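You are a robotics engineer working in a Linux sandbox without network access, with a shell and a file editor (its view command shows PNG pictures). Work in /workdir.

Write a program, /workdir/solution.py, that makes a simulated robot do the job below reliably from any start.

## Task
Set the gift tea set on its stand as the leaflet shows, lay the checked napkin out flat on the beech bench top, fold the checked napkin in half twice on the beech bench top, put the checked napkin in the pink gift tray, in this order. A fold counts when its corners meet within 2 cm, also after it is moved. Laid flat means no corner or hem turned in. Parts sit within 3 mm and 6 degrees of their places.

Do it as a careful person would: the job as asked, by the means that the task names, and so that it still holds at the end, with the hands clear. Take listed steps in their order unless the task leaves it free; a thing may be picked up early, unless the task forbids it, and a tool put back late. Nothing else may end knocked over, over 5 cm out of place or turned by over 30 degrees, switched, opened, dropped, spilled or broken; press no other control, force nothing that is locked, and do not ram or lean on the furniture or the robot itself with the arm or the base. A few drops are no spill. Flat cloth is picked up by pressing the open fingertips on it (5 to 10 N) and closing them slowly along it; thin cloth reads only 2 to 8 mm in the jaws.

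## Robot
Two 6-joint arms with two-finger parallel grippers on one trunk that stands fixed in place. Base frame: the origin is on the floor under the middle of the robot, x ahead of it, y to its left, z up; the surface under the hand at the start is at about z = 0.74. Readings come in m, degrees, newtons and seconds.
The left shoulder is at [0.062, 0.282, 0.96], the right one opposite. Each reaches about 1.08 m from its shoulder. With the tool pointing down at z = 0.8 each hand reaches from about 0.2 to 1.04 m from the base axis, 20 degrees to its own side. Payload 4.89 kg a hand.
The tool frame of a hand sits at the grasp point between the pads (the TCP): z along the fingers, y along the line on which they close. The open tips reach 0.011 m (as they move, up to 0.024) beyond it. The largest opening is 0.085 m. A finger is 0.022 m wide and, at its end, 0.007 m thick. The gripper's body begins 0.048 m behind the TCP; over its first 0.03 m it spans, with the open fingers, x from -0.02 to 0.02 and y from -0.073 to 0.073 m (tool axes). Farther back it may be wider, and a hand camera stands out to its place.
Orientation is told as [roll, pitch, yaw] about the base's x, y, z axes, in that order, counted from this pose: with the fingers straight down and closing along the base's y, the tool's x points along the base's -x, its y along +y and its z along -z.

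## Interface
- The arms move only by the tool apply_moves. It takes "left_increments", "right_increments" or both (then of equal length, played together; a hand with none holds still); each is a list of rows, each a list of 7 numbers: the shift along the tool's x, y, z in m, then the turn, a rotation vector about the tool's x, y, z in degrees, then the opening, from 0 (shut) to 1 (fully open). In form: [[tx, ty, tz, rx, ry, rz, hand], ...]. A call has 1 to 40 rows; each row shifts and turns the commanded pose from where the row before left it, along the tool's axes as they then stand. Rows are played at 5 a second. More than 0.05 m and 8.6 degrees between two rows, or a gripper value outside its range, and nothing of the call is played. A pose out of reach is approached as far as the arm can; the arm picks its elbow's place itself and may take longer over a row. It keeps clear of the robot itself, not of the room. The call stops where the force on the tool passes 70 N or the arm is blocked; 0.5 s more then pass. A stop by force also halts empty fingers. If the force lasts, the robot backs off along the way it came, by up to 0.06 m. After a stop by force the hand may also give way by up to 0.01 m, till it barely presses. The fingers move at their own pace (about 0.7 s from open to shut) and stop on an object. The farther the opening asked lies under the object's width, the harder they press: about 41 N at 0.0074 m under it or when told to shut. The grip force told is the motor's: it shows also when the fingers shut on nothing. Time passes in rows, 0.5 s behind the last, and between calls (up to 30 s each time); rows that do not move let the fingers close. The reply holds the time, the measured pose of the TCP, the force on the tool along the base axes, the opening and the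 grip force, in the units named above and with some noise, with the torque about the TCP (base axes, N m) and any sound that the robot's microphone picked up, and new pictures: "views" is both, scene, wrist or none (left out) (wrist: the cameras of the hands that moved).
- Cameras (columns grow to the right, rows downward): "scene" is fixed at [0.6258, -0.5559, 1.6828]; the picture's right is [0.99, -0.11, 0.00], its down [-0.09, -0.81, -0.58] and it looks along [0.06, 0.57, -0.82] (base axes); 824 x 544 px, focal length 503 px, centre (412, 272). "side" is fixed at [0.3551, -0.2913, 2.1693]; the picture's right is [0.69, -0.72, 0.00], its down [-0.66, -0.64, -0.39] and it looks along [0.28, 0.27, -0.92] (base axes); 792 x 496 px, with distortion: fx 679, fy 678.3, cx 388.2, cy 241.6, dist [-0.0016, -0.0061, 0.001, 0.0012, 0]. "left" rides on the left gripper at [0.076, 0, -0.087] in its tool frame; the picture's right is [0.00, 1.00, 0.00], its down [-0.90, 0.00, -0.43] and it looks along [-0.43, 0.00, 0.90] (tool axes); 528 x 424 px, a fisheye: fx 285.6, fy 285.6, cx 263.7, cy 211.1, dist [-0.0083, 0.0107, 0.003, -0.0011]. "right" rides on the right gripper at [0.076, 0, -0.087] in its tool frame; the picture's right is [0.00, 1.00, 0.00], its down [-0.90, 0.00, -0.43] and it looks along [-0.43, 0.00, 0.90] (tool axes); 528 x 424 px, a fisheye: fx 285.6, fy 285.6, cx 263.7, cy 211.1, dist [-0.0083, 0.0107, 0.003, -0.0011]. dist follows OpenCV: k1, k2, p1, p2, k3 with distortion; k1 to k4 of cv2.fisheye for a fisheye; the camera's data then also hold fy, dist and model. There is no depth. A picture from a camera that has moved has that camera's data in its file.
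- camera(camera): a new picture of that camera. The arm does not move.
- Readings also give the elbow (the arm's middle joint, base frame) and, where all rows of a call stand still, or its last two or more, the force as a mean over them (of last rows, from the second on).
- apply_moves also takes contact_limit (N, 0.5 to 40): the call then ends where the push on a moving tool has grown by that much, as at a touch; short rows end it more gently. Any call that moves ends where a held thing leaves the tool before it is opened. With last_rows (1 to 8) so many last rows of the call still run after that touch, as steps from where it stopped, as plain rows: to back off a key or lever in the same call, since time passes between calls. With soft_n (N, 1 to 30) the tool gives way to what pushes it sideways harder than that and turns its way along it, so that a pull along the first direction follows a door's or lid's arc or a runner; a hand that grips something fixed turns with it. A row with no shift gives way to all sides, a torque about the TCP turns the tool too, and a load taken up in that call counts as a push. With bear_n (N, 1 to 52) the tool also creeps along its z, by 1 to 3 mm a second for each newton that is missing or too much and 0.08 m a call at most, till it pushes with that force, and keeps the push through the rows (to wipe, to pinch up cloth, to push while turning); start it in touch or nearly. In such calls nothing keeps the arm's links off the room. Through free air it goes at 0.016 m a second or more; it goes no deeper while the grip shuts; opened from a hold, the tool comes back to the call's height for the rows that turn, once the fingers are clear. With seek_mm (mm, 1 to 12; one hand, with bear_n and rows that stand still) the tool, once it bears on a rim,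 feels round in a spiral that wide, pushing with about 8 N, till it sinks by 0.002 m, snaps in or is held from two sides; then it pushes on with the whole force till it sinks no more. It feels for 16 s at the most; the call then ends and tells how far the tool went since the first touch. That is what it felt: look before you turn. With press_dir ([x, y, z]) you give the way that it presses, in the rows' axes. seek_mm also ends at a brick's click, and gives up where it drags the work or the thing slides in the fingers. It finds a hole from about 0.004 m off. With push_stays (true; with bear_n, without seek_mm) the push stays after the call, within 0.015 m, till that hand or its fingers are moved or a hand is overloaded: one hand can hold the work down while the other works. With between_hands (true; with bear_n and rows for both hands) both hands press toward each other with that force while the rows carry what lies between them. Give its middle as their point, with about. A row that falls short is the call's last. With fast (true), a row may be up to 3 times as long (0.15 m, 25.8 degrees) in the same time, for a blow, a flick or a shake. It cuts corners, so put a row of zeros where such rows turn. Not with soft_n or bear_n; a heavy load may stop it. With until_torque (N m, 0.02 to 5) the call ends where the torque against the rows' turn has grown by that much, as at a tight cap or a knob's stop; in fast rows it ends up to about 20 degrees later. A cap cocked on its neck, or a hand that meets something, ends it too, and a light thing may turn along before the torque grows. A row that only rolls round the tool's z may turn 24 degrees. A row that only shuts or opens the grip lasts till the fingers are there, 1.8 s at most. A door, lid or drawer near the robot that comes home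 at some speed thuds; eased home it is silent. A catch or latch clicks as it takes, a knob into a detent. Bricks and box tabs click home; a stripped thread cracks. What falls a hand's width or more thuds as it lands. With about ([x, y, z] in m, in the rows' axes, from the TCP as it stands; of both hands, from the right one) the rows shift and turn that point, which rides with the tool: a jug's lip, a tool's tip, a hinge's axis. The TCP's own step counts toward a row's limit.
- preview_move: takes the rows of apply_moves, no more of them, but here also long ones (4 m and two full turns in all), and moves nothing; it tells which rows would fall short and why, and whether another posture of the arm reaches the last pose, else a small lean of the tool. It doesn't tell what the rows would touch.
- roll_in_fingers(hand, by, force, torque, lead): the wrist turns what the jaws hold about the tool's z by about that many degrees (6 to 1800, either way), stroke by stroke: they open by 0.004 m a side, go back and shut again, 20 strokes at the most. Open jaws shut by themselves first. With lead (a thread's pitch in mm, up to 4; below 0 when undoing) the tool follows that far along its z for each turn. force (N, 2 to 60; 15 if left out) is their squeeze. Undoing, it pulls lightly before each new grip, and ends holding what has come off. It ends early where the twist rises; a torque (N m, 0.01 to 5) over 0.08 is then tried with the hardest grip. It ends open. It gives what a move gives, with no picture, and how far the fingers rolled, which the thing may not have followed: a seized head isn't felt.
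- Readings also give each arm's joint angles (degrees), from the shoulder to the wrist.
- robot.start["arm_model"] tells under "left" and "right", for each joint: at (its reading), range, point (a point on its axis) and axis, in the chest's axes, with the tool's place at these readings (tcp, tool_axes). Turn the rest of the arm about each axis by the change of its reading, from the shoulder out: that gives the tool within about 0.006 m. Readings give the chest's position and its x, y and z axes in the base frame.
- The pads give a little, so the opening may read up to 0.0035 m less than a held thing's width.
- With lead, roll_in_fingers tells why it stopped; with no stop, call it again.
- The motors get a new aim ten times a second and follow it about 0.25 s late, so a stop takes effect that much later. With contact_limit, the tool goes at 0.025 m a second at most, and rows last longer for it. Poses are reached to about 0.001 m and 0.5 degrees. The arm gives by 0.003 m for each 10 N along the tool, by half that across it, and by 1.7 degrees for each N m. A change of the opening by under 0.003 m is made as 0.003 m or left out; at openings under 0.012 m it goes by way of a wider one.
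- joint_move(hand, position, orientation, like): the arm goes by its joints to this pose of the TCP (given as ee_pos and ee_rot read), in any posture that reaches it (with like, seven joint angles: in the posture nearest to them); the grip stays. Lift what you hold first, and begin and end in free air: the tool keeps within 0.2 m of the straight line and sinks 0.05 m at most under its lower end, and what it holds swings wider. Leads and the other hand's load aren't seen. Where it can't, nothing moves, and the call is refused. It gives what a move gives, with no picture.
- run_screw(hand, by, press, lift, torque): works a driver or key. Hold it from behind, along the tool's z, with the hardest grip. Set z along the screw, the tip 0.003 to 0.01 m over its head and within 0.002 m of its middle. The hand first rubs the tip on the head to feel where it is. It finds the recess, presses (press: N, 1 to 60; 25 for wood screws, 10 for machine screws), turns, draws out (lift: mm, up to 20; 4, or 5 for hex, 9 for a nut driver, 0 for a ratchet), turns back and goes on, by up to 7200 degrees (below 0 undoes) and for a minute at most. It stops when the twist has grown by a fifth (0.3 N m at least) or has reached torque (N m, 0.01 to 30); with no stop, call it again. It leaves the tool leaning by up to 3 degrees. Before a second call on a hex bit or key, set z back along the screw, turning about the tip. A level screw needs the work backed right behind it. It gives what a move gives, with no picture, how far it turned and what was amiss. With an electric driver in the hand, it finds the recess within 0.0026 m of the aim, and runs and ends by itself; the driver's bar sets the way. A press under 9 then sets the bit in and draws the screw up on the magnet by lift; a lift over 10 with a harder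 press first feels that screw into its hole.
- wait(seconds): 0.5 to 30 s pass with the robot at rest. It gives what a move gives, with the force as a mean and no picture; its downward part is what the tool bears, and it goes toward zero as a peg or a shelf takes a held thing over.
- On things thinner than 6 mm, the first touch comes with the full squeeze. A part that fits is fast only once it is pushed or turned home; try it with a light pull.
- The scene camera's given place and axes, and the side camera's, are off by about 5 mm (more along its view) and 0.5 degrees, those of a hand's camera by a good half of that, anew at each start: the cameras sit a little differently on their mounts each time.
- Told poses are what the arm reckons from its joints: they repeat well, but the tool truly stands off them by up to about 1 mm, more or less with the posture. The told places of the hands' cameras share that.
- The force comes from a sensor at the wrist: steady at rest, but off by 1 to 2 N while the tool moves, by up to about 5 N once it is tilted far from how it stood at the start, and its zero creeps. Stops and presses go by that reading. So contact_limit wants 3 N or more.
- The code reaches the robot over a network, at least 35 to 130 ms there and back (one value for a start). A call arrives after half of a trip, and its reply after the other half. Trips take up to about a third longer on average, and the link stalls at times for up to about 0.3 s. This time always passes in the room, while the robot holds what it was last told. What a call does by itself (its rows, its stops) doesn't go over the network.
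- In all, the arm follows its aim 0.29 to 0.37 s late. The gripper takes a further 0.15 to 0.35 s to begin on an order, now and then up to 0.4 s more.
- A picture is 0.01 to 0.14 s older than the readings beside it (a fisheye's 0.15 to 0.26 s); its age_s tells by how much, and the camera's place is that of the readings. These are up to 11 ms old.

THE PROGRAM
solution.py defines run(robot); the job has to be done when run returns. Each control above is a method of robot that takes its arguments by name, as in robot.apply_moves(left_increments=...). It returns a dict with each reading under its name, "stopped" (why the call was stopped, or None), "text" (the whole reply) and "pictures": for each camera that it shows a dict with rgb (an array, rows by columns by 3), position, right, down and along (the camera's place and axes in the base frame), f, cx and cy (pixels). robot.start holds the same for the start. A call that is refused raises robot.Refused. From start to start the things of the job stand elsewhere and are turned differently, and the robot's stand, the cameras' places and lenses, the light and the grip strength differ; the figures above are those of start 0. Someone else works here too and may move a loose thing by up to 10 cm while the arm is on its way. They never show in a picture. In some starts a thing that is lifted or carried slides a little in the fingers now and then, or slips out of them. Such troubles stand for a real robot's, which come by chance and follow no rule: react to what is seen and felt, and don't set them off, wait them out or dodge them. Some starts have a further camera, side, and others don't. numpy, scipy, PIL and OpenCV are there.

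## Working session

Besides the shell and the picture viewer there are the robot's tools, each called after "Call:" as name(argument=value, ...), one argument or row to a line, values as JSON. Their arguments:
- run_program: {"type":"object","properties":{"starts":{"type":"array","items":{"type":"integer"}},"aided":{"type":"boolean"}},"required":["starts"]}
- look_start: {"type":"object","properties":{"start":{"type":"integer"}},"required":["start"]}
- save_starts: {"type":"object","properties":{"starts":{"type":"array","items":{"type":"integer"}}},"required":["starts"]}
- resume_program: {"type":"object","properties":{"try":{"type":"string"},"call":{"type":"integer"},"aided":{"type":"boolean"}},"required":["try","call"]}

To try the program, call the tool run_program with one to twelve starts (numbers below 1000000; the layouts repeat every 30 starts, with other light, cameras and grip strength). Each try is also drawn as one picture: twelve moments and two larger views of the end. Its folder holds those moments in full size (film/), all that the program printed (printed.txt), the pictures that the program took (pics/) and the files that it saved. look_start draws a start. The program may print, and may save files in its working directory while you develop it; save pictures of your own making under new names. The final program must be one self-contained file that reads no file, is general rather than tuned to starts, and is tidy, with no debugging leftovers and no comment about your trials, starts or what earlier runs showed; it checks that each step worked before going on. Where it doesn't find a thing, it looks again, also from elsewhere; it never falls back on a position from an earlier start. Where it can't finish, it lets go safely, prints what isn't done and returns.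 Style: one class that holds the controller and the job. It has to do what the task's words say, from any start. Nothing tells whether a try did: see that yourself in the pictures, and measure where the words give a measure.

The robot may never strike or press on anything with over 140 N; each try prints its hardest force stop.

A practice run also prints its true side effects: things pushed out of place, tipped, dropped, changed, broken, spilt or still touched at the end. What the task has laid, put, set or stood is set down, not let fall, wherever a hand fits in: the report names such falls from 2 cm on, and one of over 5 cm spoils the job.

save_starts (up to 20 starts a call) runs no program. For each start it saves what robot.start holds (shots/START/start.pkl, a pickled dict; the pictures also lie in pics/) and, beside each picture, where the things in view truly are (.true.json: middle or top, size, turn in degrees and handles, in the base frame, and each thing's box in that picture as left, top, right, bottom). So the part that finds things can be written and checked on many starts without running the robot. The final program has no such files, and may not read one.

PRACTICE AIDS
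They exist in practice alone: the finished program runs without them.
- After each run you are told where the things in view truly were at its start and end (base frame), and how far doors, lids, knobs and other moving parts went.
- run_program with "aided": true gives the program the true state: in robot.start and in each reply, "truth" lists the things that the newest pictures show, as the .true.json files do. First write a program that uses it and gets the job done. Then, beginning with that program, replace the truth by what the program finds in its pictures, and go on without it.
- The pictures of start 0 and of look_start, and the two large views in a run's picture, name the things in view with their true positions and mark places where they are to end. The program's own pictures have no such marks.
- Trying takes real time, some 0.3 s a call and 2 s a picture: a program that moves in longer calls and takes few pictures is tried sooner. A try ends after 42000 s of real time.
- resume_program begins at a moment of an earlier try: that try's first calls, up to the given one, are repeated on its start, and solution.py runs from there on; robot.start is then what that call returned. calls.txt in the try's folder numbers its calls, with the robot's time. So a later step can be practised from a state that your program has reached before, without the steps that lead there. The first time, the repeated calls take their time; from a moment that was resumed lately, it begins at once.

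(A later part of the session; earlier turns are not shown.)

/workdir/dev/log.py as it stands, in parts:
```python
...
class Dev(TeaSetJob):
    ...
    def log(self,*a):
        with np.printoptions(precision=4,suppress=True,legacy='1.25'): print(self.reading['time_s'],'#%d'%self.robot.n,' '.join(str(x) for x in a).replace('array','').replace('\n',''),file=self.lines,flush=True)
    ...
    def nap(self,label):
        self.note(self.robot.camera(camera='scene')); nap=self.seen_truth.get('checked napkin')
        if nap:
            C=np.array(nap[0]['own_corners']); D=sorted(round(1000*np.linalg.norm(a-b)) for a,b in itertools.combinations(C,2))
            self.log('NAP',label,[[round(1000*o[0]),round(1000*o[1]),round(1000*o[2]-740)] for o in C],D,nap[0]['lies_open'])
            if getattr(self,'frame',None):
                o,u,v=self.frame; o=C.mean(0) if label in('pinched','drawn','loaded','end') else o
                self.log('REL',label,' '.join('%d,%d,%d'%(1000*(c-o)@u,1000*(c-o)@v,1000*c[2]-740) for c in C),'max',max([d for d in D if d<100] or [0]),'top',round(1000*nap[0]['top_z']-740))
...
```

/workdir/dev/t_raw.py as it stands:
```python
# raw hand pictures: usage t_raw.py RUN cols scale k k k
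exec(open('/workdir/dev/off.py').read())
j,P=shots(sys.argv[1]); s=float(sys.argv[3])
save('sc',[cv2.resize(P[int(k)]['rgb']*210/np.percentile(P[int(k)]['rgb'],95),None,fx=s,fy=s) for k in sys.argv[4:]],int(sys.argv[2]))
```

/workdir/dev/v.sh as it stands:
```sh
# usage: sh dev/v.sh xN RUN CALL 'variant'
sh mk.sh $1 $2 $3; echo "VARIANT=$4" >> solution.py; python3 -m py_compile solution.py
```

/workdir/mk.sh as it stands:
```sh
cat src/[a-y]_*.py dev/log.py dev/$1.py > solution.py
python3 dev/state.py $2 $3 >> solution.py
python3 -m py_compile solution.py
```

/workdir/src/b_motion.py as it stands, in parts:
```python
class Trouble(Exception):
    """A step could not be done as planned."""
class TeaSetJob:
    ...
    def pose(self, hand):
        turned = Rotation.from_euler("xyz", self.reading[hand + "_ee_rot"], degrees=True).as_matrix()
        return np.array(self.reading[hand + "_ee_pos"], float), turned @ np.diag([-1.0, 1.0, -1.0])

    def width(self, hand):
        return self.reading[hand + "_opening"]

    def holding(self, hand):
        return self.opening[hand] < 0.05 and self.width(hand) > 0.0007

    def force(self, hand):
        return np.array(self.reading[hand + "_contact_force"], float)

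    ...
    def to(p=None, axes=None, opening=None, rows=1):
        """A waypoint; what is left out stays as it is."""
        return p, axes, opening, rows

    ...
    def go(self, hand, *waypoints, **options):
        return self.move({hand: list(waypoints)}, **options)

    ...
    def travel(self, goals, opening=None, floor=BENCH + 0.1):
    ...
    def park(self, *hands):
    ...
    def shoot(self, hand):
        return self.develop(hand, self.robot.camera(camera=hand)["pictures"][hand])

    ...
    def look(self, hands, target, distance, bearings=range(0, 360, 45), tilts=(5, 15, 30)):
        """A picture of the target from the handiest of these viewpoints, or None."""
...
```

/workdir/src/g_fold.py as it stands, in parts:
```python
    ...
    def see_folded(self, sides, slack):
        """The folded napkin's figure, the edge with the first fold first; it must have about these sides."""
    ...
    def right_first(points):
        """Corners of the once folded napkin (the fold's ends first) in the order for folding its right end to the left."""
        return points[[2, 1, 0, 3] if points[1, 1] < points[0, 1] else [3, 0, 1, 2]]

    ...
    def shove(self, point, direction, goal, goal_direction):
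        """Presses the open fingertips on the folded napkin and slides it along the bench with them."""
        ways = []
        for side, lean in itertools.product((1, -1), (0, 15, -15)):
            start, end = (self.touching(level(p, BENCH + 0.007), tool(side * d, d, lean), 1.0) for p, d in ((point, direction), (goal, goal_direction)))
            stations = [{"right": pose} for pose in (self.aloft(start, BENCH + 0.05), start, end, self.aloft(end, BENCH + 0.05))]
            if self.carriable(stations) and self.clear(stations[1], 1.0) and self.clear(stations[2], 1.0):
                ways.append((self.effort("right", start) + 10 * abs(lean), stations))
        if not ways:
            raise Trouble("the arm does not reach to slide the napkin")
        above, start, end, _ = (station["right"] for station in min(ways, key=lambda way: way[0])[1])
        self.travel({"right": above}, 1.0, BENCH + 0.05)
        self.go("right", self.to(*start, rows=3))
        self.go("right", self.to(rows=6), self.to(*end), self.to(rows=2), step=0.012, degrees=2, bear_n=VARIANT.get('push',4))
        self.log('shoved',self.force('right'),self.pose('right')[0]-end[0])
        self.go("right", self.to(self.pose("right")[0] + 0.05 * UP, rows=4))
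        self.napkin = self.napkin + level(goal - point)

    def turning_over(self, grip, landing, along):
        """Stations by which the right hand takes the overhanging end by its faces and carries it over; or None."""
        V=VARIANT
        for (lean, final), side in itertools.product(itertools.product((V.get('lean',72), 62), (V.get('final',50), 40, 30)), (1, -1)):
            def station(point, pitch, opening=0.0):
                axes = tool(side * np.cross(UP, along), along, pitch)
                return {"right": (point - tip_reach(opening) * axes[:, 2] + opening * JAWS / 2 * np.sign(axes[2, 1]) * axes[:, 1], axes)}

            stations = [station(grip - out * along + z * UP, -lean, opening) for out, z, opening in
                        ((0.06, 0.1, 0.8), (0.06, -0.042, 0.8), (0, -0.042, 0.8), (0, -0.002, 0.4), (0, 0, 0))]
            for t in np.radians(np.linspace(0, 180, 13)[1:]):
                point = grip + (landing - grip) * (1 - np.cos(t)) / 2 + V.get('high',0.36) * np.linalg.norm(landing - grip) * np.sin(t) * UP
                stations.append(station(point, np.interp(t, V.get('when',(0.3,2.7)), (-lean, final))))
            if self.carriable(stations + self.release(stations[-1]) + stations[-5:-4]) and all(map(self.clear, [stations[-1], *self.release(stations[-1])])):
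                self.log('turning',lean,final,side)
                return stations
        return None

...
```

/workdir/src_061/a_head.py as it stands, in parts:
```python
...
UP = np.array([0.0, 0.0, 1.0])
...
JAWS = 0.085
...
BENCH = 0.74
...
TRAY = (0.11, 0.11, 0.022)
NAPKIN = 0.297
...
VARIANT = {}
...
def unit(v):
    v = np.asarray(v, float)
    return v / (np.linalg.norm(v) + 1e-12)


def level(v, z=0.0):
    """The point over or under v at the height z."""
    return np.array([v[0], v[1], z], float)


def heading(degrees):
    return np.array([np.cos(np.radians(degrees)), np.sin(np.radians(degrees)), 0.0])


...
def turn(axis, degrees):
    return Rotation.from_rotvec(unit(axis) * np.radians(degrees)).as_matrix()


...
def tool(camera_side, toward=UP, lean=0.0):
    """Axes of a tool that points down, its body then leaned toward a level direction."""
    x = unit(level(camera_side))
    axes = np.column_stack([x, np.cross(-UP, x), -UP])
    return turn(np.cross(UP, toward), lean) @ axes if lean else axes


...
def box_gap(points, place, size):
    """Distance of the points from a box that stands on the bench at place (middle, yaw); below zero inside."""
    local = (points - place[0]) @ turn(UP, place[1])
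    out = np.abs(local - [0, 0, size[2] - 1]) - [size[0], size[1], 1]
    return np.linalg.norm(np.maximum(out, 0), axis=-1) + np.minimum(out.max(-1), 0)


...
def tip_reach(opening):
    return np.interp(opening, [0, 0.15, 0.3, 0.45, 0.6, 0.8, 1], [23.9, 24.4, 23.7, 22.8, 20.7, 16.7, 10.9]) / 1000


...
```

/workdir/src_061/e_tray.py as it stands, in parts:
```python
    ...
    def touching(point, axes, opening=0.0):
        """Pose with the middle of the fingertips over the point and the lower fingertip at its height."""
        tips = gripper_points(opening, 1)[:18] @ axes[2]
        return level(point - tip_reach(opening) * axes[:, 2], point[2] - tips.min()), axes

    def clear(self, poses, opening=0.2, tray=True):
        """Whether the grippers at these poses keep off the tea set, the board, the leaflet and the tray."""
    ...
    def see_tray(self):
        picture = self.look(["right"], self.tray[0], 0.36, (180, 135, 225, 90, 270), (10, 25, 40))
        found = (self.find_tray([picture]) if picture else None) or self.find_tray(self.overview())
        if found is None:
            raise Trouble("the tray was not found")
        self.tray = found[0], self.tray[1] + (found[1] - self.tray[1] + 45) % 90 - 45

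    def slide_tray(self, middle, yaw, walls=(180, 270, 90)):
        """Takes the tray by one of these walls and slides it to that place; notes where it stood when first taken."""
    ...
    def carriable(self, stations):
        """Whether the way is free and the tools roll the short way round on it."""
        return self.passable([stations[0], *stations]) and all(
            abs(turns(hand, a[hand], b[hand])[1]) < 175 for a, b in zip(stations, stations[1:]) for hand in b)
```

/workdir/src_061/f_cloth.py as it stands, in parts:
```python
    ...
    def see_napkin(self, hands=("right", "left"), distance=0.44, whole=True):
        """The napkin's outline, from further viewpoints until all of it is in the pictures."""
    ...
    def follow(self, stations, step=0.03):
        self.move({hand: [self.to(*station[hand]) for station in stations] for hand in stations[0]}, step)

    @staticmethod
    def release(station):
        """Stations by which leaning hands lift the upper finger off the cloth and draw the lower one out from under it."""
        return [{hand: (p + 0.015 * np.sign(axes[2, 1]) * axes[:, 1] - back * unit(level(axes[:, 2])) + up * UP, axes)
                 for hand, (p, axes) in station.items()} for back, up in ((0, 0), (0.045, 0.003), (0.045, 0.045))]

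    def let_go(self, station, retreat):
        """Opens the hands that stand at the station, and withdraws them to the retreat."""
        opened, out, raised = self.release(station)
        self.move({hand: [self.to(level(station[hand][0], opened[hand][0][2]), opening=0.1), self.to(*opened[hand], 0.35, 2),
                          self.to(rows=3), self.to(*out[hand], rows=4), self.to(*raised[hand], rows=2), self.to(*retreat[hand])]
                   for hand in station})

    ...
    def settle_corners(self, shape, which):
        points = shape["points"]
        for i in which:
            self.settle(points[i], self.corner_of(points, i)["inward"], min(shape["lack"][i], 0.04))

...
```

View /workdir/v/sc.png

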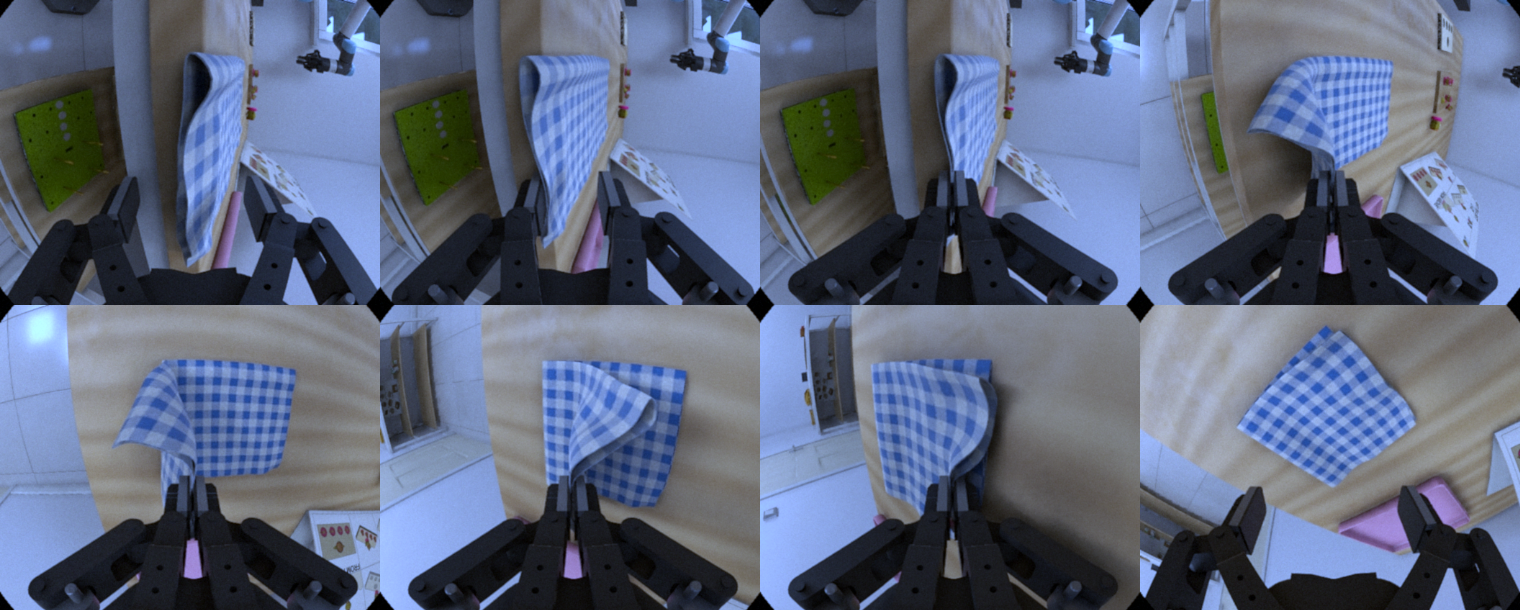

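```bash
cd /workdir && python3 - <<'E'
p='src/g_fold.py'; s=open(p).read()
a=s.index('    def turning_over(self')
s=s[:a]+'''    def slide_to_edge(self, shape, x):
        """Slides the folded napkin to that x, till its right end hangs over the bench's edge.

        Returns the point where that end is to be taken, the length beyond this point, and the way the napkin lies."""
        V=VARIANT
        points, edge = self.right_first(shape["points"]), self.right_edge - 0.011
        length = np.linalg.norm(points[2:].mean(0) - points[:2].mean(0))
        on_bench, depth = length, 0.0
        for _ in range(3):
            along = unit(points[2:].sum(0) - points[:2].sum(0))
            far_end = points[2:].mean(0)
            goal = np.array([x, edge + 0.065 - V.get('over',0.029), BENCH])
            self.park("left")
            self.shove(far_end - (length - 0.065) * along, along, goal, heading(90))
            self.napkin = goal + (length / 2 - 0.065) * heading(90)
            points = self.right_first(self.see_folded(((length - 0.04) / NAPKIN, 0.5), 0.04)["points"])
            along = unit(points[2:].sum(0) - points[:2].sum(0))
            far_end = points[3] + V.get('share',0.45) * (points[2] - points[3])
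            on_bench = (far_end[1] - edge + 0.004) / along[1]
            self.log('depth',length-on_bench,length,along)
            self.frame=(points[3],unit(points[3]-points[0]),unit(points[2]-points[3])); self.nap('before')
            if 0.013 < length - on_bench < 0.036:
                return level(far_end - on_bench * along, BENCH + 0.002), length - on_bench, along, far_end
        raise Trouble("the napkin could not be slid over the edge")

    @staticmethod
    def leaning(point, along, side, pitch, opening=0.0):
        """Station of the right hand with its lower fingertip at the point, leaning by pitch toward along."""
        axes = tool(side * np.cross(UP, along), along, pitch)
        return {"right": (point - tip_reach(opening) * axes[:, 2] + opening * JAWS / 2 * np.sign(axes[2, 1]) * axes[:, 1], axes)}

    def carry_from_edge(self, grip, along, path, pitches, back):
        """Takes the overhanging end by its faces, carries it along the path (point, direction, share of the pitching) and lets go."""
        V=VARIANT
        for final, first, side in itertools.product(pitches, (-72, -62), (1, -1)):
            scoop = [self.leaning(grip - out * along + z * UP, along, side, first, opening) for out, z, opening in
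                     ((0.06, 0.1, 0.8), (0.06, -0.042, 0.8), (0, -0.042, 0.8), (0, -0.012, 0.8), (0, -0.002, 0.4), (0, 0, 0))]
            stations = [self.leaning(point, way, side, first + share * (final - first)) for point, way, share in path]
            leaving = self.release(stations[-1], back)
            if self.carriable(scoop + stations + leaving) and all(self.clear(station, tray=False) for station in stations + leaving):
                self.log('turning',first,final,side)
                break
        else:
            raise Trouble("the arm does not reach to carry the napkin from the edge")
        self.travel(scoop[0], 0.8)
        self.follow(scoop[1:3], 0.015)
        self.go("right", *(self.to(*station["right"], opening, 4) for station, opening in zip(scoop[3:], (0.8, 0.4, 0))), self.to(rows=3))
        self.log('edge grip',self.width('right'),self.force('right'))
        if V.get('pics'): self.shoot('right')
        if not self.holding("right"):
            raise Trouble("the napkin's end was missed")
        if V.get('pics'):
            for k in range(0,len(stations),V['pics']): self.follow(stations[k:k+V['pics']], 0.02); self.nap('arc'); self.shoot('right')
        else:
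            self.follow(stations, 0.02); self.nap('arc')
        self.let_go(stations[-1], leaving[-1], back)

    def fold_second(self):
        """Folds the right end of the once folded napkin onto the left one."""
        V=VARIANT
        if V.get('settle',1): self.settle_corners(self.see_folded((1, 0.5), 0.03), (2, 3))
        shape = self.see_folded((1, 0.5), 0.013)
        grip, depth, along, far_end = self.slide_to_edge(shape, self.napkin[0])
        chord = level(far_end - (depth + V.get('short',0.007)) * along, BENCH + 0.013) - grip
        path = [(grip + chord * (1 - np.cos(t)) / 2 + V.get('high',0.42) * np.linalg.norm(chord) * np.sin(t) * UP, along, np.interp(t, (0.3, 2.7), (0, 1)))
                for t in np.radians(np.linspace(0, 180, 13)[1:])]
        self.carry_from_edge(grip, along, path, (50, 40, 30), 0.045)
        self.nap('released2')
        self.napkin = far_end - NAPKIN / 4 * along
        self.look(['right'],self.napkin,0.22,(90,135,45),tilts=(35,25,15))

    def in_tray(self):
        """Whether all of the napkin lies within the tray's walls."""
        border = self.see_napkin()["border"]
        self.see_tray()
        self.log('in tray',box_gap(border, self.tray, TRAY).max(), np.abs((border - self.tray[0]) @ turn(UP, self.tray[1]))[:, :2].max())
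        return np.abs((border - self.tray[0]) @ turn(UP, self.tray[1]))[:, :2].max() < TRAY[0] + 0.003

    def put_in_tray(self):
        """Takes the napkin by its second fold at the bench's edge and draws it over the tray's wall into the tray."""
        V=VARIANT
        shape = self.see_folded((0.5, 0.5), 0.02)
        grip, depth, along, _ = self.slide_to_edge(shape, self.front + 0.11)
        self.slide_tray(np.array([self.front + 0.34, self.right_edge + 0.15, BENCH]), 0.0)
        across = heading(90 + self.tray[1])
        path = [(grip + way * along + z * UP, along, share) for way, z, share in ((0.01, 0.05, 0.3), (0.05, 0.12, 0.7), (0.1, 0.165, 1))]
        path += [(self.tray[0] + way * across + z * UP, across, 1) for way, z in
                 ((0.15, 0.165), (0.15, 0.135), (0.1, 0.115), (0.03, 0.06), (-0.02, 0.028), (depth - NAPKIN / 4, 0.016))]
        self.napkin = self.tray[0]
        self.carry_from_edge(grip, along, path, (-45, -35, -25), 0.03)
        self.nap('loaded')
        self.look(['right'],self.napkin,0.22,(90,135,45),tilts=(35,25,15))
        self.see_folded((0.5, 0.5), 0.02)
        if not self.in_tray():
            raise Trouble("the napkin does not lie in the tray")
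'''
s=s.replace("self.touching(level(p, BENCH + 0.007), tool(side * d","self.touching(level(p, BENCH + 0.005), tool(side * d")
s=s.replace('self.go("right", self.to(rows=6), self.to(*end), self.to(rows=2), step=0.012','self.go("right", self.to(rows=8), self.to(*end), self.to(rows=2), step=0.012')
s=s.replace("        self.napkin = self.napkin + level(goal - point)\n","")
open(p,'w').write(s)
p='src/f_cloth.py'; s=open(p).read()
s=s.replace('''    def release(station):''','''    def release(station, back=0.045):''')
s=s.replace('''- back * unit(level(axes[:, 2])) + up * UP, axes)
                 for hand, (p, axes) in station.items()} for back, up in ((0, 0), (0.045, 0.003), (0.045, 0.045))]''','''- out * unit(level(axes[:, 2])) + up * UP, axes)
                 for hand, (p, axes) in station.items()} for out, up in ((0, 0), (back, 0.003), (back, 0.045))]''')
s=s.replace("def let_go(self, station, retreat):","def let_go(self, station, retreat, back=0.045):").replace("opened, out, raised = self.release(station)","opened, out, raised = self.release(station, back)")
open(p,'w').write(s)
E
sh dev/v.sh m8 046_start19 96 "dict(spine=180,steps=['fold_second','put_in_tray'],pics=3,settle=0)"
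```

```text
(no output)
```

Call:
resume_program(
  try="046_start19",
  call=96,
  aided=true,
)

```text
start 19: the program ran to its end; ended at 347 s after 72 calls; force stops 0; side effects: ts tray was pushed out of place; picture: runs/064_start19/film.png
truly, at the start (base frame, m): tea set stand middle [0.37, 0.16, 0.747], turned -87.0 degrees; gift teapot middle [0.672, 0.07, 0.756], turned 71.0 degrees; coiled teapot lid middle [0.602, 0.143, 0.759], turned -90.0 degrees; gift teacup middle [0.601, 0.212, 0.764], turned -160.0 degrees; gift teacup middle [0.533, 0.206, 0.764], turned -1.0 degrees; gift teacup middle [0.651, 0.316, 0.758], turned -141.0 degrees; gift teacup middle [0.534, 0.142, 0.764], turned -44.0 degrees; checked napkin middle [0.527, -0.059, 0.76], its own corners [[0.471, -0.066, 0.741], [0.57, -0.075, 0.741], [0.639, -0.041, 0.741], [0.446, 0.038, 0.741]], 28% lying open; beech bench top top [0.68, 0.095, 0.74], turned -90.0 degrees; tray top [0.482, -0.384, 0.744], turned -82.0 degrees; board of tea things middle [0.57, 0.195, 0.746], turned -90.0 degrees; tea set leaflet middle [0.872, 0.0, 0.873], turned -104.0 degrees; pink gift tray middle [0.482, -0.384, 0.751], turned -82.0 degrees
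truly, at the end (base frame, m): tea set stand middle [0.37, 0.16, 0.747], turned -87.0 degrees; gift teapot middle [0.673, 0.072, 0.756], turned 81.0 degrees; coiled teapot lid middle [0.602, 0.143, 0.759], turned -90.0 degrees; gift teacup middle [0.601, 0.212, 0.764], turned -160.0 degrees; gift teacup middle [0.533, 0.206, 0.764], turned -1.0 degrees; gift teacup middle [0.651, 0.316, 0.758], turned -141.0 degrees; gift teacup middle [0.534, 0.142, 0.764], turned -44.0 degrees; checked napkin middle [0.625, -0.383, 0.748], its own corners [[0.69, -0.312, 0.746], [0.668, -0.317, 0.748], [0.693, -0.326, 0.747], [0.689, -0.312, 0.745]], 27% lying open; beech bench top top [0.68, 0.095, 0.74], turned -90.0 degrees; tray top [0.628, -0.381, 0.744], turned -90.0 degrees; pink gift tray middle [0.628, -0.381, 0.751], turned -90.0 degrees; board of tea things middle [0.57, 0.195, 0.746], turned -90.0 degrees
```

```bash
cd /workdir && grep -E "REL|grip|depth|Trace|folded|shoved|tray|turning" runs/064_start19/log.txt | cut -c1-150; grep " shot " runs/064_start19/log.txt | cut -d' ' -f4,6 | cut -c1-40 | tr '\n' ';'
```

```text
223.2 #99 shot 0 right look/see_napkin/see_folded ([[626, -30, 1], [633, -311, 2], [632, -311, 1], [626, -32, 1]], 0.51)
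223.2 #99 folded (([0.2979, 0.1453, 0.2935, 0.1495]), ([0.0038, 0.0025, 0.0102, 0.0106]), 0.0019)
234.8 #102 shoved [0.9 0.7 3.2] [ 0.0002  0.0005 -0.0033]
239.3 #105 shot 1 right look/see_napkin/see_folded ([[627, -279, 2], [627, -556, -17], [628, -553, -18], [627, -280, 1]], 0.49)
239.3 #105 folded (([0.2576, 0.1462, 0.2575, 0.1489]), ([0.0029, 0.0025, 0.0003, 0.0103]), 0.0017)
239.3 #105 depth 0.02281808947464531 0.2956920995875194 [-0.0043  1.     -0.    ]
239.3 #106 REL before -4,8,2 -281,7,-17 -278,6,-18 -5,8,1 max 3 top 9
239.3 #106 turning -72 50 1
251.5 #109 edge grip 0.0024 [ 1.3 -0.4  3.9]
253.6 #112 REL arc -4,8,2 -263,23,68 -268,19,60 -5,8,1 max 10 top 90
255.7 #115 REL arc -4,8,2 -166,12,122 -173,11,113 -5,8,1 max 11 top 130
257.8 #118 REL arc -4,8,2 -41,16,79 -43,16,70 -5,7,1 max 86 top 98
259.9 #121 REL arc 1,12,2 0,34,5 -13,22,11 0,12,1 max 22 top 30
263.5 #124 REL released2 1,12,3 0,29,6 -10,19,5 0,12,1 max 18 top 25
269.9 #128 shot 8 right look/see_napkin/see_folded ([[623, -273, 3], [606, -275, 6], [616, -285, 5], [623, -275, 1]], 0.26)
269.9 #128 folded (([0.152 , 0.1485, 0.1485, 0.1483]), ([0.0027, 0.0033, 0.0011, 0.0088]), 0.001)
281.9 #131 shoved [1.5 0.6 4.2] [ 0.0002 -0.0008 -0.0021]
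286.4 #134 shot 9 right look/see_napkin/see_folded ([[465, -424, 3], [448, -425, 6], [459, -436, 4], [464, -426, 1]], 0.26)
286.4 #134 folded (([0.11  , 0.1487, 0.1116, 0.1487]), ([0.0019, 0.0005, 0.0003, 0.0101]), 0.0012)
286.4 #134 depth 0.02421448241699653 0.1502308202313249 [-0.0016  1.      0.    ]
286.4 #135 REL before -3,6,3 -4,23,6 -15,12,4 -5,7,1 max 17 top 23
290.6 #137 shot 10 right look/see_tray/slide_tray ([[465, -424, 3], [448, -425, 6], [459, -436, 4], [464, -426, 1]], 0.26)
300.3 #140 tray grip 0.004 20.8
310.6 #145 shot 11 right look/see_tray/slide_tray ([[465, -424, 3], [448, -425, 6], [459, -436, 4], [464, -426, 1]], 0.26)
310.6 #145 turning -72 -45 1
321.7 #148 edge grip 0.0108 [ 0.5 -0.1  0.8]
321.7 #149 shot 12 right carry_from_edge/put_in_tray/main ([[465, -424, 3], [448, -426, 6], [460, -436, 4], [465, -425, 1]], 0.27)
324.9 #151 REL arc -52,17,35 -32,33,43 -38,22,55 -62,26,37 max 31 top 185
324.9 #152 shot 13 right carry_from_edge/put_in_tray/main ([[455, -467, 35], [439, -449, 43], [451, -454, 54], [446, -479, 36]], 0.09)
330.0 #154 REL arc 157,-210,1 184,-196,5 171,-214,11 148,-196,5 max 36 top 132
330.0 #155 shot 14 right carry_from_edge/put_in_tray/main ([[680, -262, 1], [666, -235, 5], [684, -248, 11], [666, -271, 5]], 0.14)
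333.0 #157 REL arc 107,-219,6 102,-197,8 92,-221,7 107,-218,5 max 26 top 34
333.0 #158 shot 15 right carry_from_edge/put_in_tray/main ([[690, -312, 6], [668, -317, 8], [692, -327, 7], [689, -312, 5]], 0.25)
336.5 #160 REL loaded 4,-5,6 0,17,8 -9,-7,7 4,-4,5 max 27 top 20
340.1 #162 shot 16 right look/put_in_tray/main ([[690, -312, 6], [668, -317, 8], [693, -326, 7], [689, -312, 5]], 0.27)
343.2 #164 shot 17 right look/see_napkin/see_folded ([[690, -312, 6], [668, -317, 8], [693, -326, 7], [689, -312, 5]], 0.27)
343.2 #164 folded (([0.1477, 0.1482, 0.1479, 0.1453]), ([0.0028, 0.0029, 0.0013, 0.0099]), 0.0015)
345.1 #166 shot 18 right look/see_napkin/in_tray ([[690, -312, 6], [668, -317, 8], [693, -326, 7], [689, -312, 5]], 0.27)
347.2 #168 shot 19 right look/see_tray/in_tray ([[690, -312, 6], [668, -317, 8], [693, -326, 7], [689, -312, 5]], 0.27)
347.2 #168 in tray -0.020000000000000018 0.07954325167300691
0 look/see_napkin/see_folded;1 look/see_napkin/see_folded;2 carry_from_edge/fold_second/main;3 carry_from_edge/fold_second/main;4 carry_from_edge/fold_second/main;5 carry_from_edge/fold_second/main;6 carry_from_edge/fold_second/main;7 look/fold_second/main;8 look/see_napkin/see_folded;9 look/see_napkin/see_folded;10 look/see_tray/slide_tray;11 look/see_tray/slide_tray;12 carry_from_edge/put_in_tray/main;13 carry_from_edge/put_in_tray/main;14 carry_from_edge/put_in_tray/main;15 carry_from_edge/put_in_tray/main;16 look/put_in_tray/main;17 look/see_napkin/see_folded;18 look/see_napkin/in_tray;19 look/see_tray/in_tray;
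```

```bash
cd /workdir && python3 dev/t_raw.py 064_start19 4 0.72 2 3 4 5 6 7 12 13 14 15 16 19
```

```text
(no output)
```

View /workdir/v/sc.png

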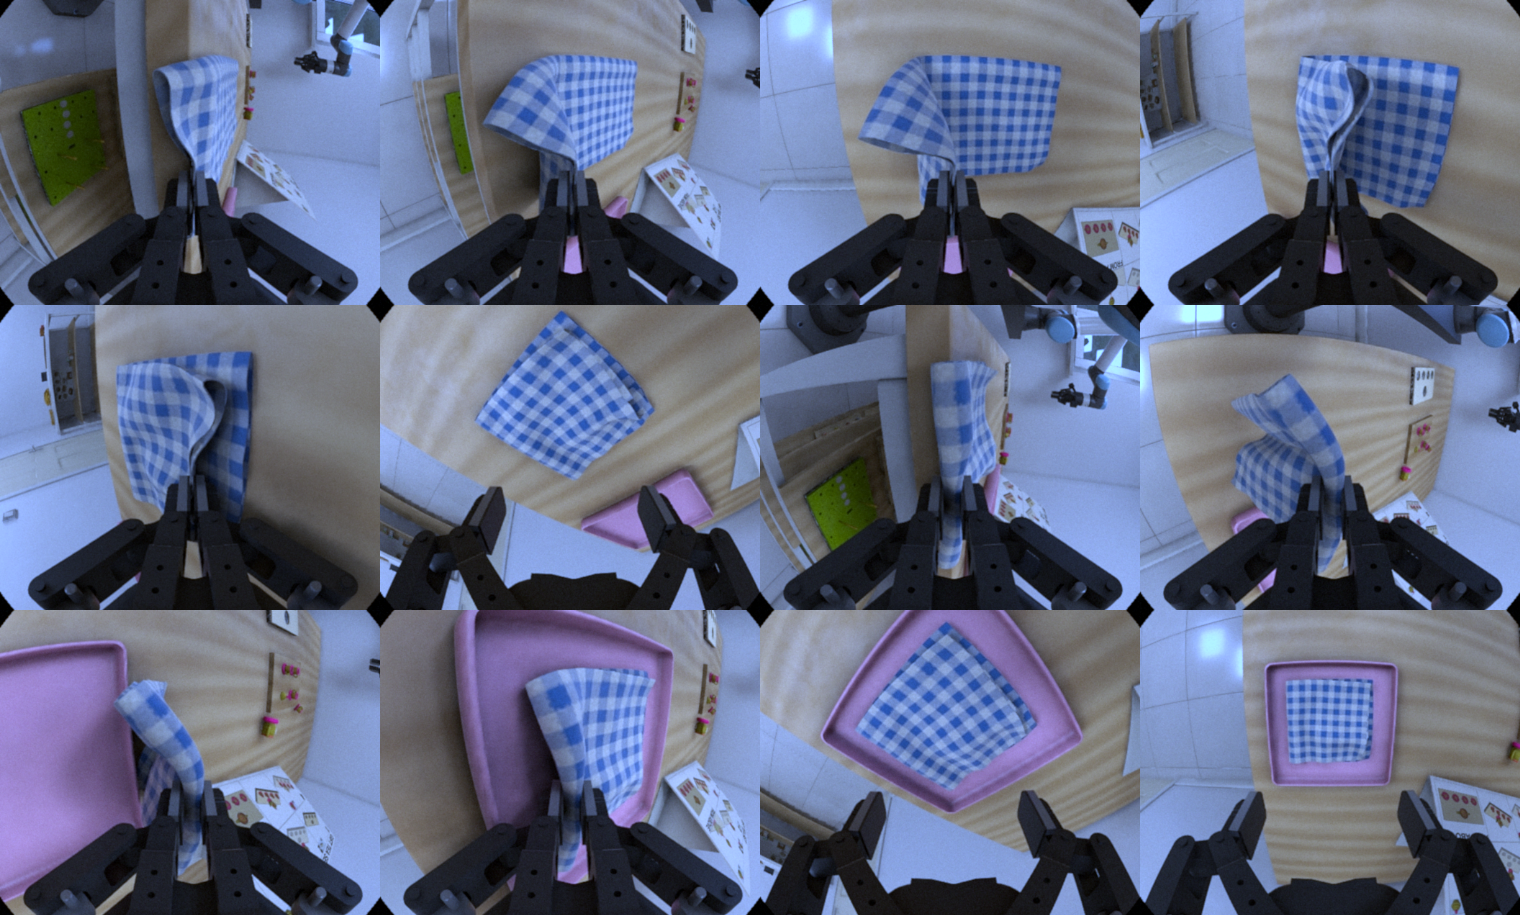

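```bash
cd /workdir && python3 - <<'E'
p='src/g_fold.py'; s=open(p).read()
s=s.replace("def carry_from_edge(self, grip, along, path, pitches, back):","def carry_from_edge(self, grip, along, path, pitches, back, sweep=()):")
s=s.replace('''        self.let_go(stations[-1], leaving[-1], back)
''','''        if sweep:
            point, way, _ = path[-1]
            point = level(point, BENCH + V.get('low',0.011))
            last = [self.leaning(point + shift, way, side, final, V.get('ajar',0.18)) for shift in (0, *sweep)]
            self.go("right", self.to(*last[0]["right"], V.get('ajar',0.18), 3), self.to(rows=3))
            for station in last[1:]:
                self.follow([station], 0.008); self.nap('swept')
                if V.get('pics'): self.shoot('right')
            self.go("right", self.to(self.pose("right")[0] + 0.05 * UP, rows=3))
        else:
            self.let_go(stations[-1], leaving[-1], back)
''')
s=s.replace('''np.interp(t, (0.3, 2.7), (0, 1)))''','''np.interp(t, *V.get('when',((0.3, 2.2, 2.5, 3.1), (0, 1.15, 1.15, 1)))))''')
s=s.replace('''self.carry_from_edge(grip, along, path, (50, 40, 30), 0.045)''','''loose = -np.cross(UP, along) * np.sign(np.cross(UP, along) @ self.spine)
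        self.carry_from_edge(grip, along, path, (50, 40, 30), 0.045, [a * loose + b * along for a, b in V.get('sweep',((-0.05, 0), (0.045, 0), (0.075, 0.04)))])''')
open(p,'w').write(s)
E
sh dev/v.sh m8 046_start19 96 "dict(spine=180,steps=['fold_second'],pics=3,settle=0,short=0.004)"
```

```text
(no output)
```

Call:
resume_program(
  try="046_start19",
  call=96,
  aided=true,
)

```text
start 19: the program ran to its end; ended at 276 s after 40 calls; force stops 0; side effects: ts tray was pushed out of place; picture: runs/065_start19/film.png
truly, at the start (base frame, m): tea set stand middle [0.37, 0.16, 0.747], turned -87.0 degrees; gift teapot middle [0.672, 0.07, 0.756], turned 71.0 degrees; coiled teapot lid middle [0.602, 0.143, 0.759], turned -90.0 degrees; gift teacup middle [0.601, 0.212, 0.764], turned -160.0 degrees; gift teacup middle [0.533, 0.206, 0.764], turned -1.0 degrees; gift teacup middle [0.651, 0.316, 0.758], turned -141.0 degrees; gift teacup middle [0.534, 0.142, 0.764], turned -44.0 degrees; checked napkin middle [0.527, -0.059, 0.76], its own corners [[0.471, -0.066, 0.741], [0.57, -0.075, 0.741], [0.639, -0.041, 0.741], [0.446, 0.038, 0.741]], 28% lying open; beech bench top top [0.68, 0.095, 0.74], turned -90.0 degrees; tray top [0.482, -0.384, 0.744], turned -82.0 degrees; board of tea things middle [0.57, 0.195, 0.746], turned -90.0 degrees; tea set leaflet middle [0.872, 0.0, 0.873], turned -104.0 degrees; pink gift tray middle [0.482, -0.384, 0.751], turned -82.0 degrees
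truly, at the end (base frame, m): tea set stand middle [0.37, 0.16, 0.747], turned -87.0 degrees; gift teapot middle [0.673, 0.072, 0.756], turned 81.0 degrees; coiled teapot lid middle [0.602, 0.143, 0.759], turned -90.0 degrees; gift teacup middle [0.601, 0.212, 0.764], turned -160.0 degrees; gift teacup middle [0.533, 0.206, 0.764], turned -1.0 degrees; gift teacup middle [0.534, 0.142, 0.764], turned -44.0 degrees; checked napkin middle [0.576, -0.348, 0.744], its own corners [[0.63, -0.278, 0.742], [0.652, -0.303, 0.742], [0.67, -0.316, 0.742], [0.63, -0.28, 0.741]], 29% lying open; beech bench top top [0.68, 0.095, 0.74], turned -90.0 degrees; tray top [0.853, -0.393, 0.744], turned -90.0 degrees; pink gift tray middle [0.853, -0.393, 0.751], turned -90.0 degrees; board of tea things middle [0.57, 0.195, 0.746], turned -90.0 degrees
```

```bash
cd /workdir && grep -E "REL|grip|depth|Trace|turning" runs/065_start19/log.txt | cut -c1-150; python3 dev/t_raw.py 065_start19 4 0.72 3 4 5 6 7 8 9 10
```

```text
239.3 #105 depth 0.02264092588110589 0.2956920995875194 [0.0035 1.     0.    ]
239.3 #106 REL before -4,8,1 -281,7,-17 -278,6,-18 -6,7,1 max 3 top 9
239.3 #106 turning -72 50 1
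251.6 #109 edge grip 0.0024 [ 0.9 -1.   1.2]
254.0 #112 REL arc -4,8,1 -262,21,70 -267,20,62 -5,7,1 max 9 top 92
256.8 #115 REL arc -4,8,1 -126,12,117 -160,8,119 -5,7,1 max 34 top 131
259.3 #118 REL arc -4,8,1 -33,40,52 -48,17,64 -5,7,1 max 77 top 90
261.4 #121 REL arc -4,7,2 -5,32,4 -10,27,6 -5,7,1 max 25 top 24
265.7 #125 REL swept -4,7,2 -1,32,7 -10,29,8 -5,7,1 max 26 top 21
269.0 #128 REL swept -3,7,3 -28,-14,3 -41,-32,1 -5,7,1 max 54 top 22
271.4 #131 REL swept -3,7,2 -28,-14,2 -41,-33,2 -5,7,1 max 55 top 20
272.9 #134 REL released2 -3,7,2 -28,-14,2 -41,-33,2 -5,7,1 max 55 top 20
```

View /workdir/v/sc.png

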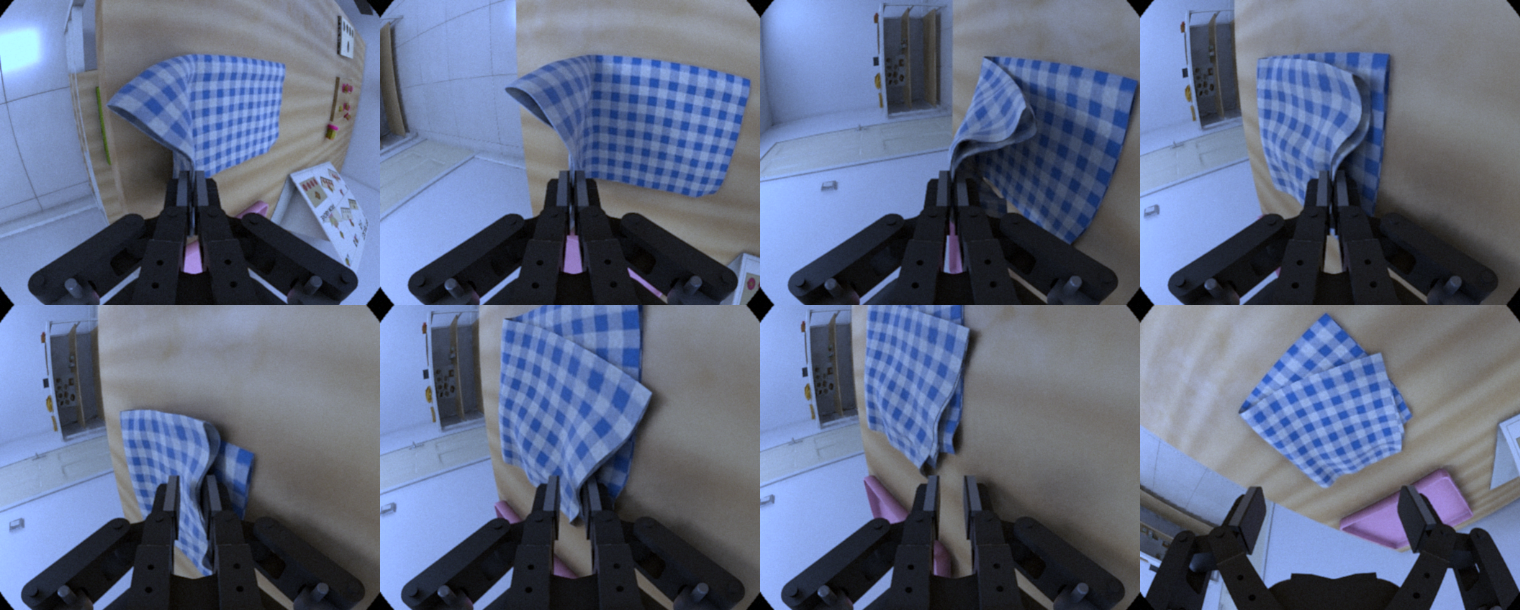

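```bash
cd /workdir && python3 - <<'E'
p='src/g_fold.py'; s=open(p).read()
a=s.index("        if sweep:\n"); b=s.index("    def fold_second(self):")
s=s[:a]+"        self.let_go(stations[-1], leaving[-1], back)\n\n"+s[b:]
s=s.replace(", back, sweep=()):",", back):")
a=s.index("        loose = -np.cross"); b=s.index("        self.nap('released2')")
s=s[:a]+"        self.carry_from_edge(grip, along, path, (50, 40, 30), 0.045)\n"+s[b:]
open(p,'w').write(s)
E
cat > dev/x1.py <<'E'
def main(j):
    V=VARIANT; j.tag='cloth'
    if j.spine is None: j.spine=heading(V['spine'])
    shape = j.see_folded((1, 0.5), 0.013)
    grip, depth, along, far_end = j.slide_to_edge(shape, j.napkin[0])
    side=1
    scoop = [j.leaning(grip - out * along + z * UP, along, side, -72, opening) for out, z, opening in
                     ((0.06, 0.1, 0.8), (0.06, -0.042, 0.8), (0, -0.042, 0.8), (0, -0.012, 0.8), (0, -0.002, 0.4), (0, 0, 0))]
    j.travel(scoop[0], 0.8); j.follow(scoop[1:3], 0.015)
    j.go("right", *(j.to(*station["right"], opening, 4) for station, opening in zip(scoop[3:], (0.8, 0.4, 0))), j.to(rows=3))
    L=np.linalg.norm(level(far_end-depth*along-grip))
    def st(f,z,p): return j.leaning(level(grip+f*L*along,BENCH+z/1000),along,side,p)
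    back=[(0.75,85,20),(0.5,105,-5),(0.25,88,-35),(0.08,50,-55)]
    j.follow([st(0.02,25,-70),st(*back[-1])],0.02)
    for name,path in V['paths']:
        j.follow([st(*q) for q in back[::-1][1:3]+path],0.02); j.nap(name); j.shoot('right')
        j.follow([st(0.93,55,40)]+[st(*q) for q in back],0.025)
E
sh dev/v.sh x1 046_start19 96 "dict(spine=180,paths=[
('A',[(.75,95,20),(.9,65,45),(.98,35,50),(1,13,50)]),
('Bupright',[(.75,90,0),(.9,60,10),(.98,30,15),(1,13,20),(1,13,50)]),
('Cflat',[(.65,75,30),(.78,35,50),(.86,18,50),(1,13,50)]),
('Dflatup',[(.65,70,5),(.78,30,15),(.86,16,20),(1,13,25),(1,13,50)]),
('Elong',[(.55,60,15),(.62,25,35),(.7,15,45),(1,12,50)]),
('Fdither',[(.75,95,20),(.9,65,45),(.98,35,50),(1,13,50),(.93,12,50),(1,12,50),(.93,12,50),(1,12,50)]),
('Gtaut',[(.75,112,20),(.92,75,45),(1.0,40,50),(1.02,13,50)]),
('Hdiag',[(.7,85,25),(.85,45,45),(1,12,50)]),
])"
```

```text
(no output)
```

Call:
resume_program(
  try="046_start19",
  call=96,
  aided=true,
)

```text
start 19: the program ran to its end; ended at 327 s after 46 calls; force stops 0; side effects: ts tray was pushed out of place; ts napkin is still touched; picture: runs/066_start19/film.png
truly, at the start (base frame, m): tea set stand middle [0.37, 0.16, 0.747], turned -87.0 degrees; gift teapot middle [0.672, 0.07, 0.756], turned 71.0 degrees; coiled teapot lid middle [0.602, 0.143, 0.759], turned -90.0 degrees; gift teacup middle [0.601, 0.212, 0.764], turned -160.0 degrees; gift teacup middle [0.533, 0.206, 0.764], turned -1.0 degrees; gift teacup middle [0.651, 0.316, 0.758], turned -141.0 degrees; gift teacup middle [0.534, 0.142, 0.764], turned -44.0 degrees; checked napkin middle [0.527, -0.059, 0.76], its own corners [[0.471, -0.066, 0.741], [0.57, -0.075, 0.741], [0.639, -0.041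, 0.741], [0.446, 0.038, 0.741]], 28% lying open; beech bench top top [0.68, 0.095, 0.74], turned -90.0 degrees; tray top [0.482, -0.384, 0.744], turned -82.0 degrees; board of tea things middle [0.57, 0.195, 0.746], turned -90.0 degrees; tea set leaflet middle [0.872, 0.0, 0.873], turned -104.0 degrees; pink gift tray middle [0.482, -0.384, 0.751], turned -82.0 degrees
truly, at the end (base frame, m): tea set stand middle [0.37, 0.16, 0.747], turned -87.0 degrees; gift teapot middle [0.673, 0.072, 0.756], turned 81.0 degrees; coiled teapot lid middle [0.602, 0.143, 0.759], turned -90.0 degrees; gift teacup middle [0.601, 0.212, 0.764], turned -160.0 degrees; gift teacup middle [0.533, 0.206, 0.764], turned -1.0 degrees; gift teacup middle [0.651, 0.316, 0.758], turned -141.0 degrees; gift teacup middle [0.534, 0.142, 0.764], turned -44.0 degrees; checked napkin middle [0.564, -0.42, 0.749], its own corners [[0.631, -0.283, 0.741], [0.605, -0.558, 0.764], [0.601, -0.559, 0.753], [0.63, -0.284, 0.741]], 46% lying open; beech bench top top [0.68, 0.095, 0.74], turned -90.0 degrees; tray top [0.853, -0.393, 0.744], turned -90.0 degrees; pink gift tray middle [0.853, -0.393, 0.751], turned -90.0 degrees; board of tea things middle [0.57, 0.195, 0.746], turned -90.0 degrees; log house lawn middle [0.64, -0.395, 0.449], turned -90.0 degrees
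```

```bash
cd /workdir && grep -E "REL|grip|depth|Trace|turning" runs/066_start19/log.txt | cut -c1-150; python3 dev/t_raw.py 066_start19 4 0.72 2 3 4 5 6 7 8 9
```

```text
239.5 #105 depth 0.022082745386151625 0.29548333671965504 [-0.0044  1.      0.    ]
239.5 #106 REL before -5,8,1 -282,7,-16 -279,6,-18 -6,7,1 max 4 top 9
257.9 #112 REL A -8,6,2 0,12,18 -28,25,39 -10,6,1 max 46 top 40
267.2 #116 REL Bupright -8,6,2 -3,8,19 -22,22,32 -10,6,1 max 37 top 36
276.3 #120 REL Cflat -8,6,2 -6,9,21 -23,24,36 -10,6,1 max 41 top 39
285.9 #124 REL Dflatup -8,6,2 -4,8,20 -18,23,31 -10,6,1 max 35 top 36
295.0 #128 REL Elong -8,6,2 -3,9,19 -21,25,35 -10,6,1 max 40 top 39
304.6 #132 REL Fdither -8,6,2 -3,8,17 -21,22,32 -10,6,1 max 37 top 37
314.0 #136 REL Gtaut -9,5,1 10,16,12 -20,23,36 -10,5,1 max 41 top 40
322.9 #140 REL Hdiag -8,6,1 -7,6,17 -25,22,35 -10,6,1 max 41 top 38
```

View /workdir/v/sc.png

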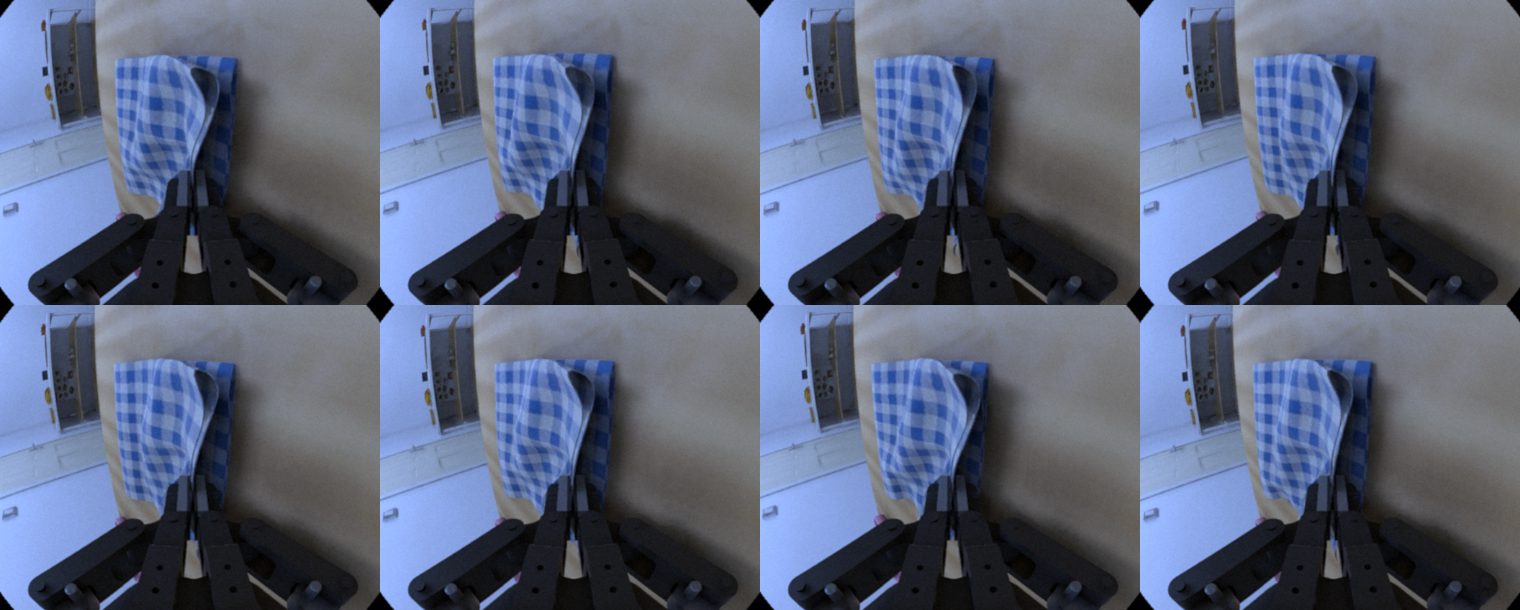

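```bash
cd /workdir && ls runs | tail -3 && for s in 15 7 8; do grep -n -B3 "fell short" runs/061_start$s/log.txt | cut -c1-170 | head -14; echo; done; sed -n '/def slide_to_edge/,/def in_tray/p' src/g_fold.py | grep -n "V.get" | cut -c1-200
```

```text
064_start19
065_start19
066_start19
45-148.9 #63 shot 21 left carry/set_part/set_tea 
46-148.9 #63 glimpse True 0.06 [-3.4581 -0.0871  4.6754] [ 6.8105 -2.939   4.3831] at [443.4  42.3 770.7] tilt 2.3 yaw -3.7 ERR [ 5.4 -0.7 -0.3] true tilt 14 yaw 132
47-148.9 #63 stand (0.9934640522875817, 459) (([0.4523, 0.2479, 0.74  ]), 270.12695281124707) [{'name': 'tea set stand', 'centre': [0.453, 0.248, 0.747], 'size': [0.2, 0.
48:150.1 #64 TROUBLE the left hand fell short of its place

347-1297.8 #562 pinched {'left': 0.0026}
348-1298.8 #564 NAP pinch [[748, -111, 12], [739, -120, 34], [782, 138, 3], [783, 135, 1]] [4, 25, 249, 251, 261, 263] 0.47
349-1298.8 #564 REL pinch -267,35,12 -276,44,34 -17,5,3 -20,4,1 max 25 top 34
350:1306.8 #566 TROUBLE step 2 the right hand fell short of its place
351:1307.8 #567 TROUBLE step 2 the right hand fell short of its place
352:1312.0 #568 TROUBLE step 0 the left hand fell short of its place

311-1171.0 #499 offset right [-0.0037  0.0079  0.    ]
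312-1181.7 #502 pinched {'left': 0.0021, 'right': 0.0016}
313-1182.7 #504 NAP pinch [[461, 120, 1], [435, -157, 17], [689, -165, 14], [719, 71, 25]] [238, 254, 264, 279, 364, 365] 0.93
314:1188.0 #505 TROUBLE step 1 the right hand fell short of its place

12:            goal = np.array([x, edge + 0.065 - V.get('over',0.029), BENCH])
18:            far_end = points[3] + V.get('share',0.45) * (points[2] - points[3])
49:        if V.get('pics'): self.shoot('right')
52:        if V.get('pics'):
61:        if V.get('settle',1): self.settle_corners(self.see_folded((1, 0.5), 0.03), (2, 3))
64:        chord = level(far_end - (depth + V.get('short',0.007)) * along, BENCH + 0.013) - grip
65:        path = [(grip + chord * (1 - np.cos(t)) / 2 + V.get('high',0.42) * np.linalg.norm(chord) * np.sin(t) * UP, along, np.interp(t, *V.get('when',((0.3, 2.2, 2.5, 3.1), (0, 1.15, 1.15, 1)))))
```

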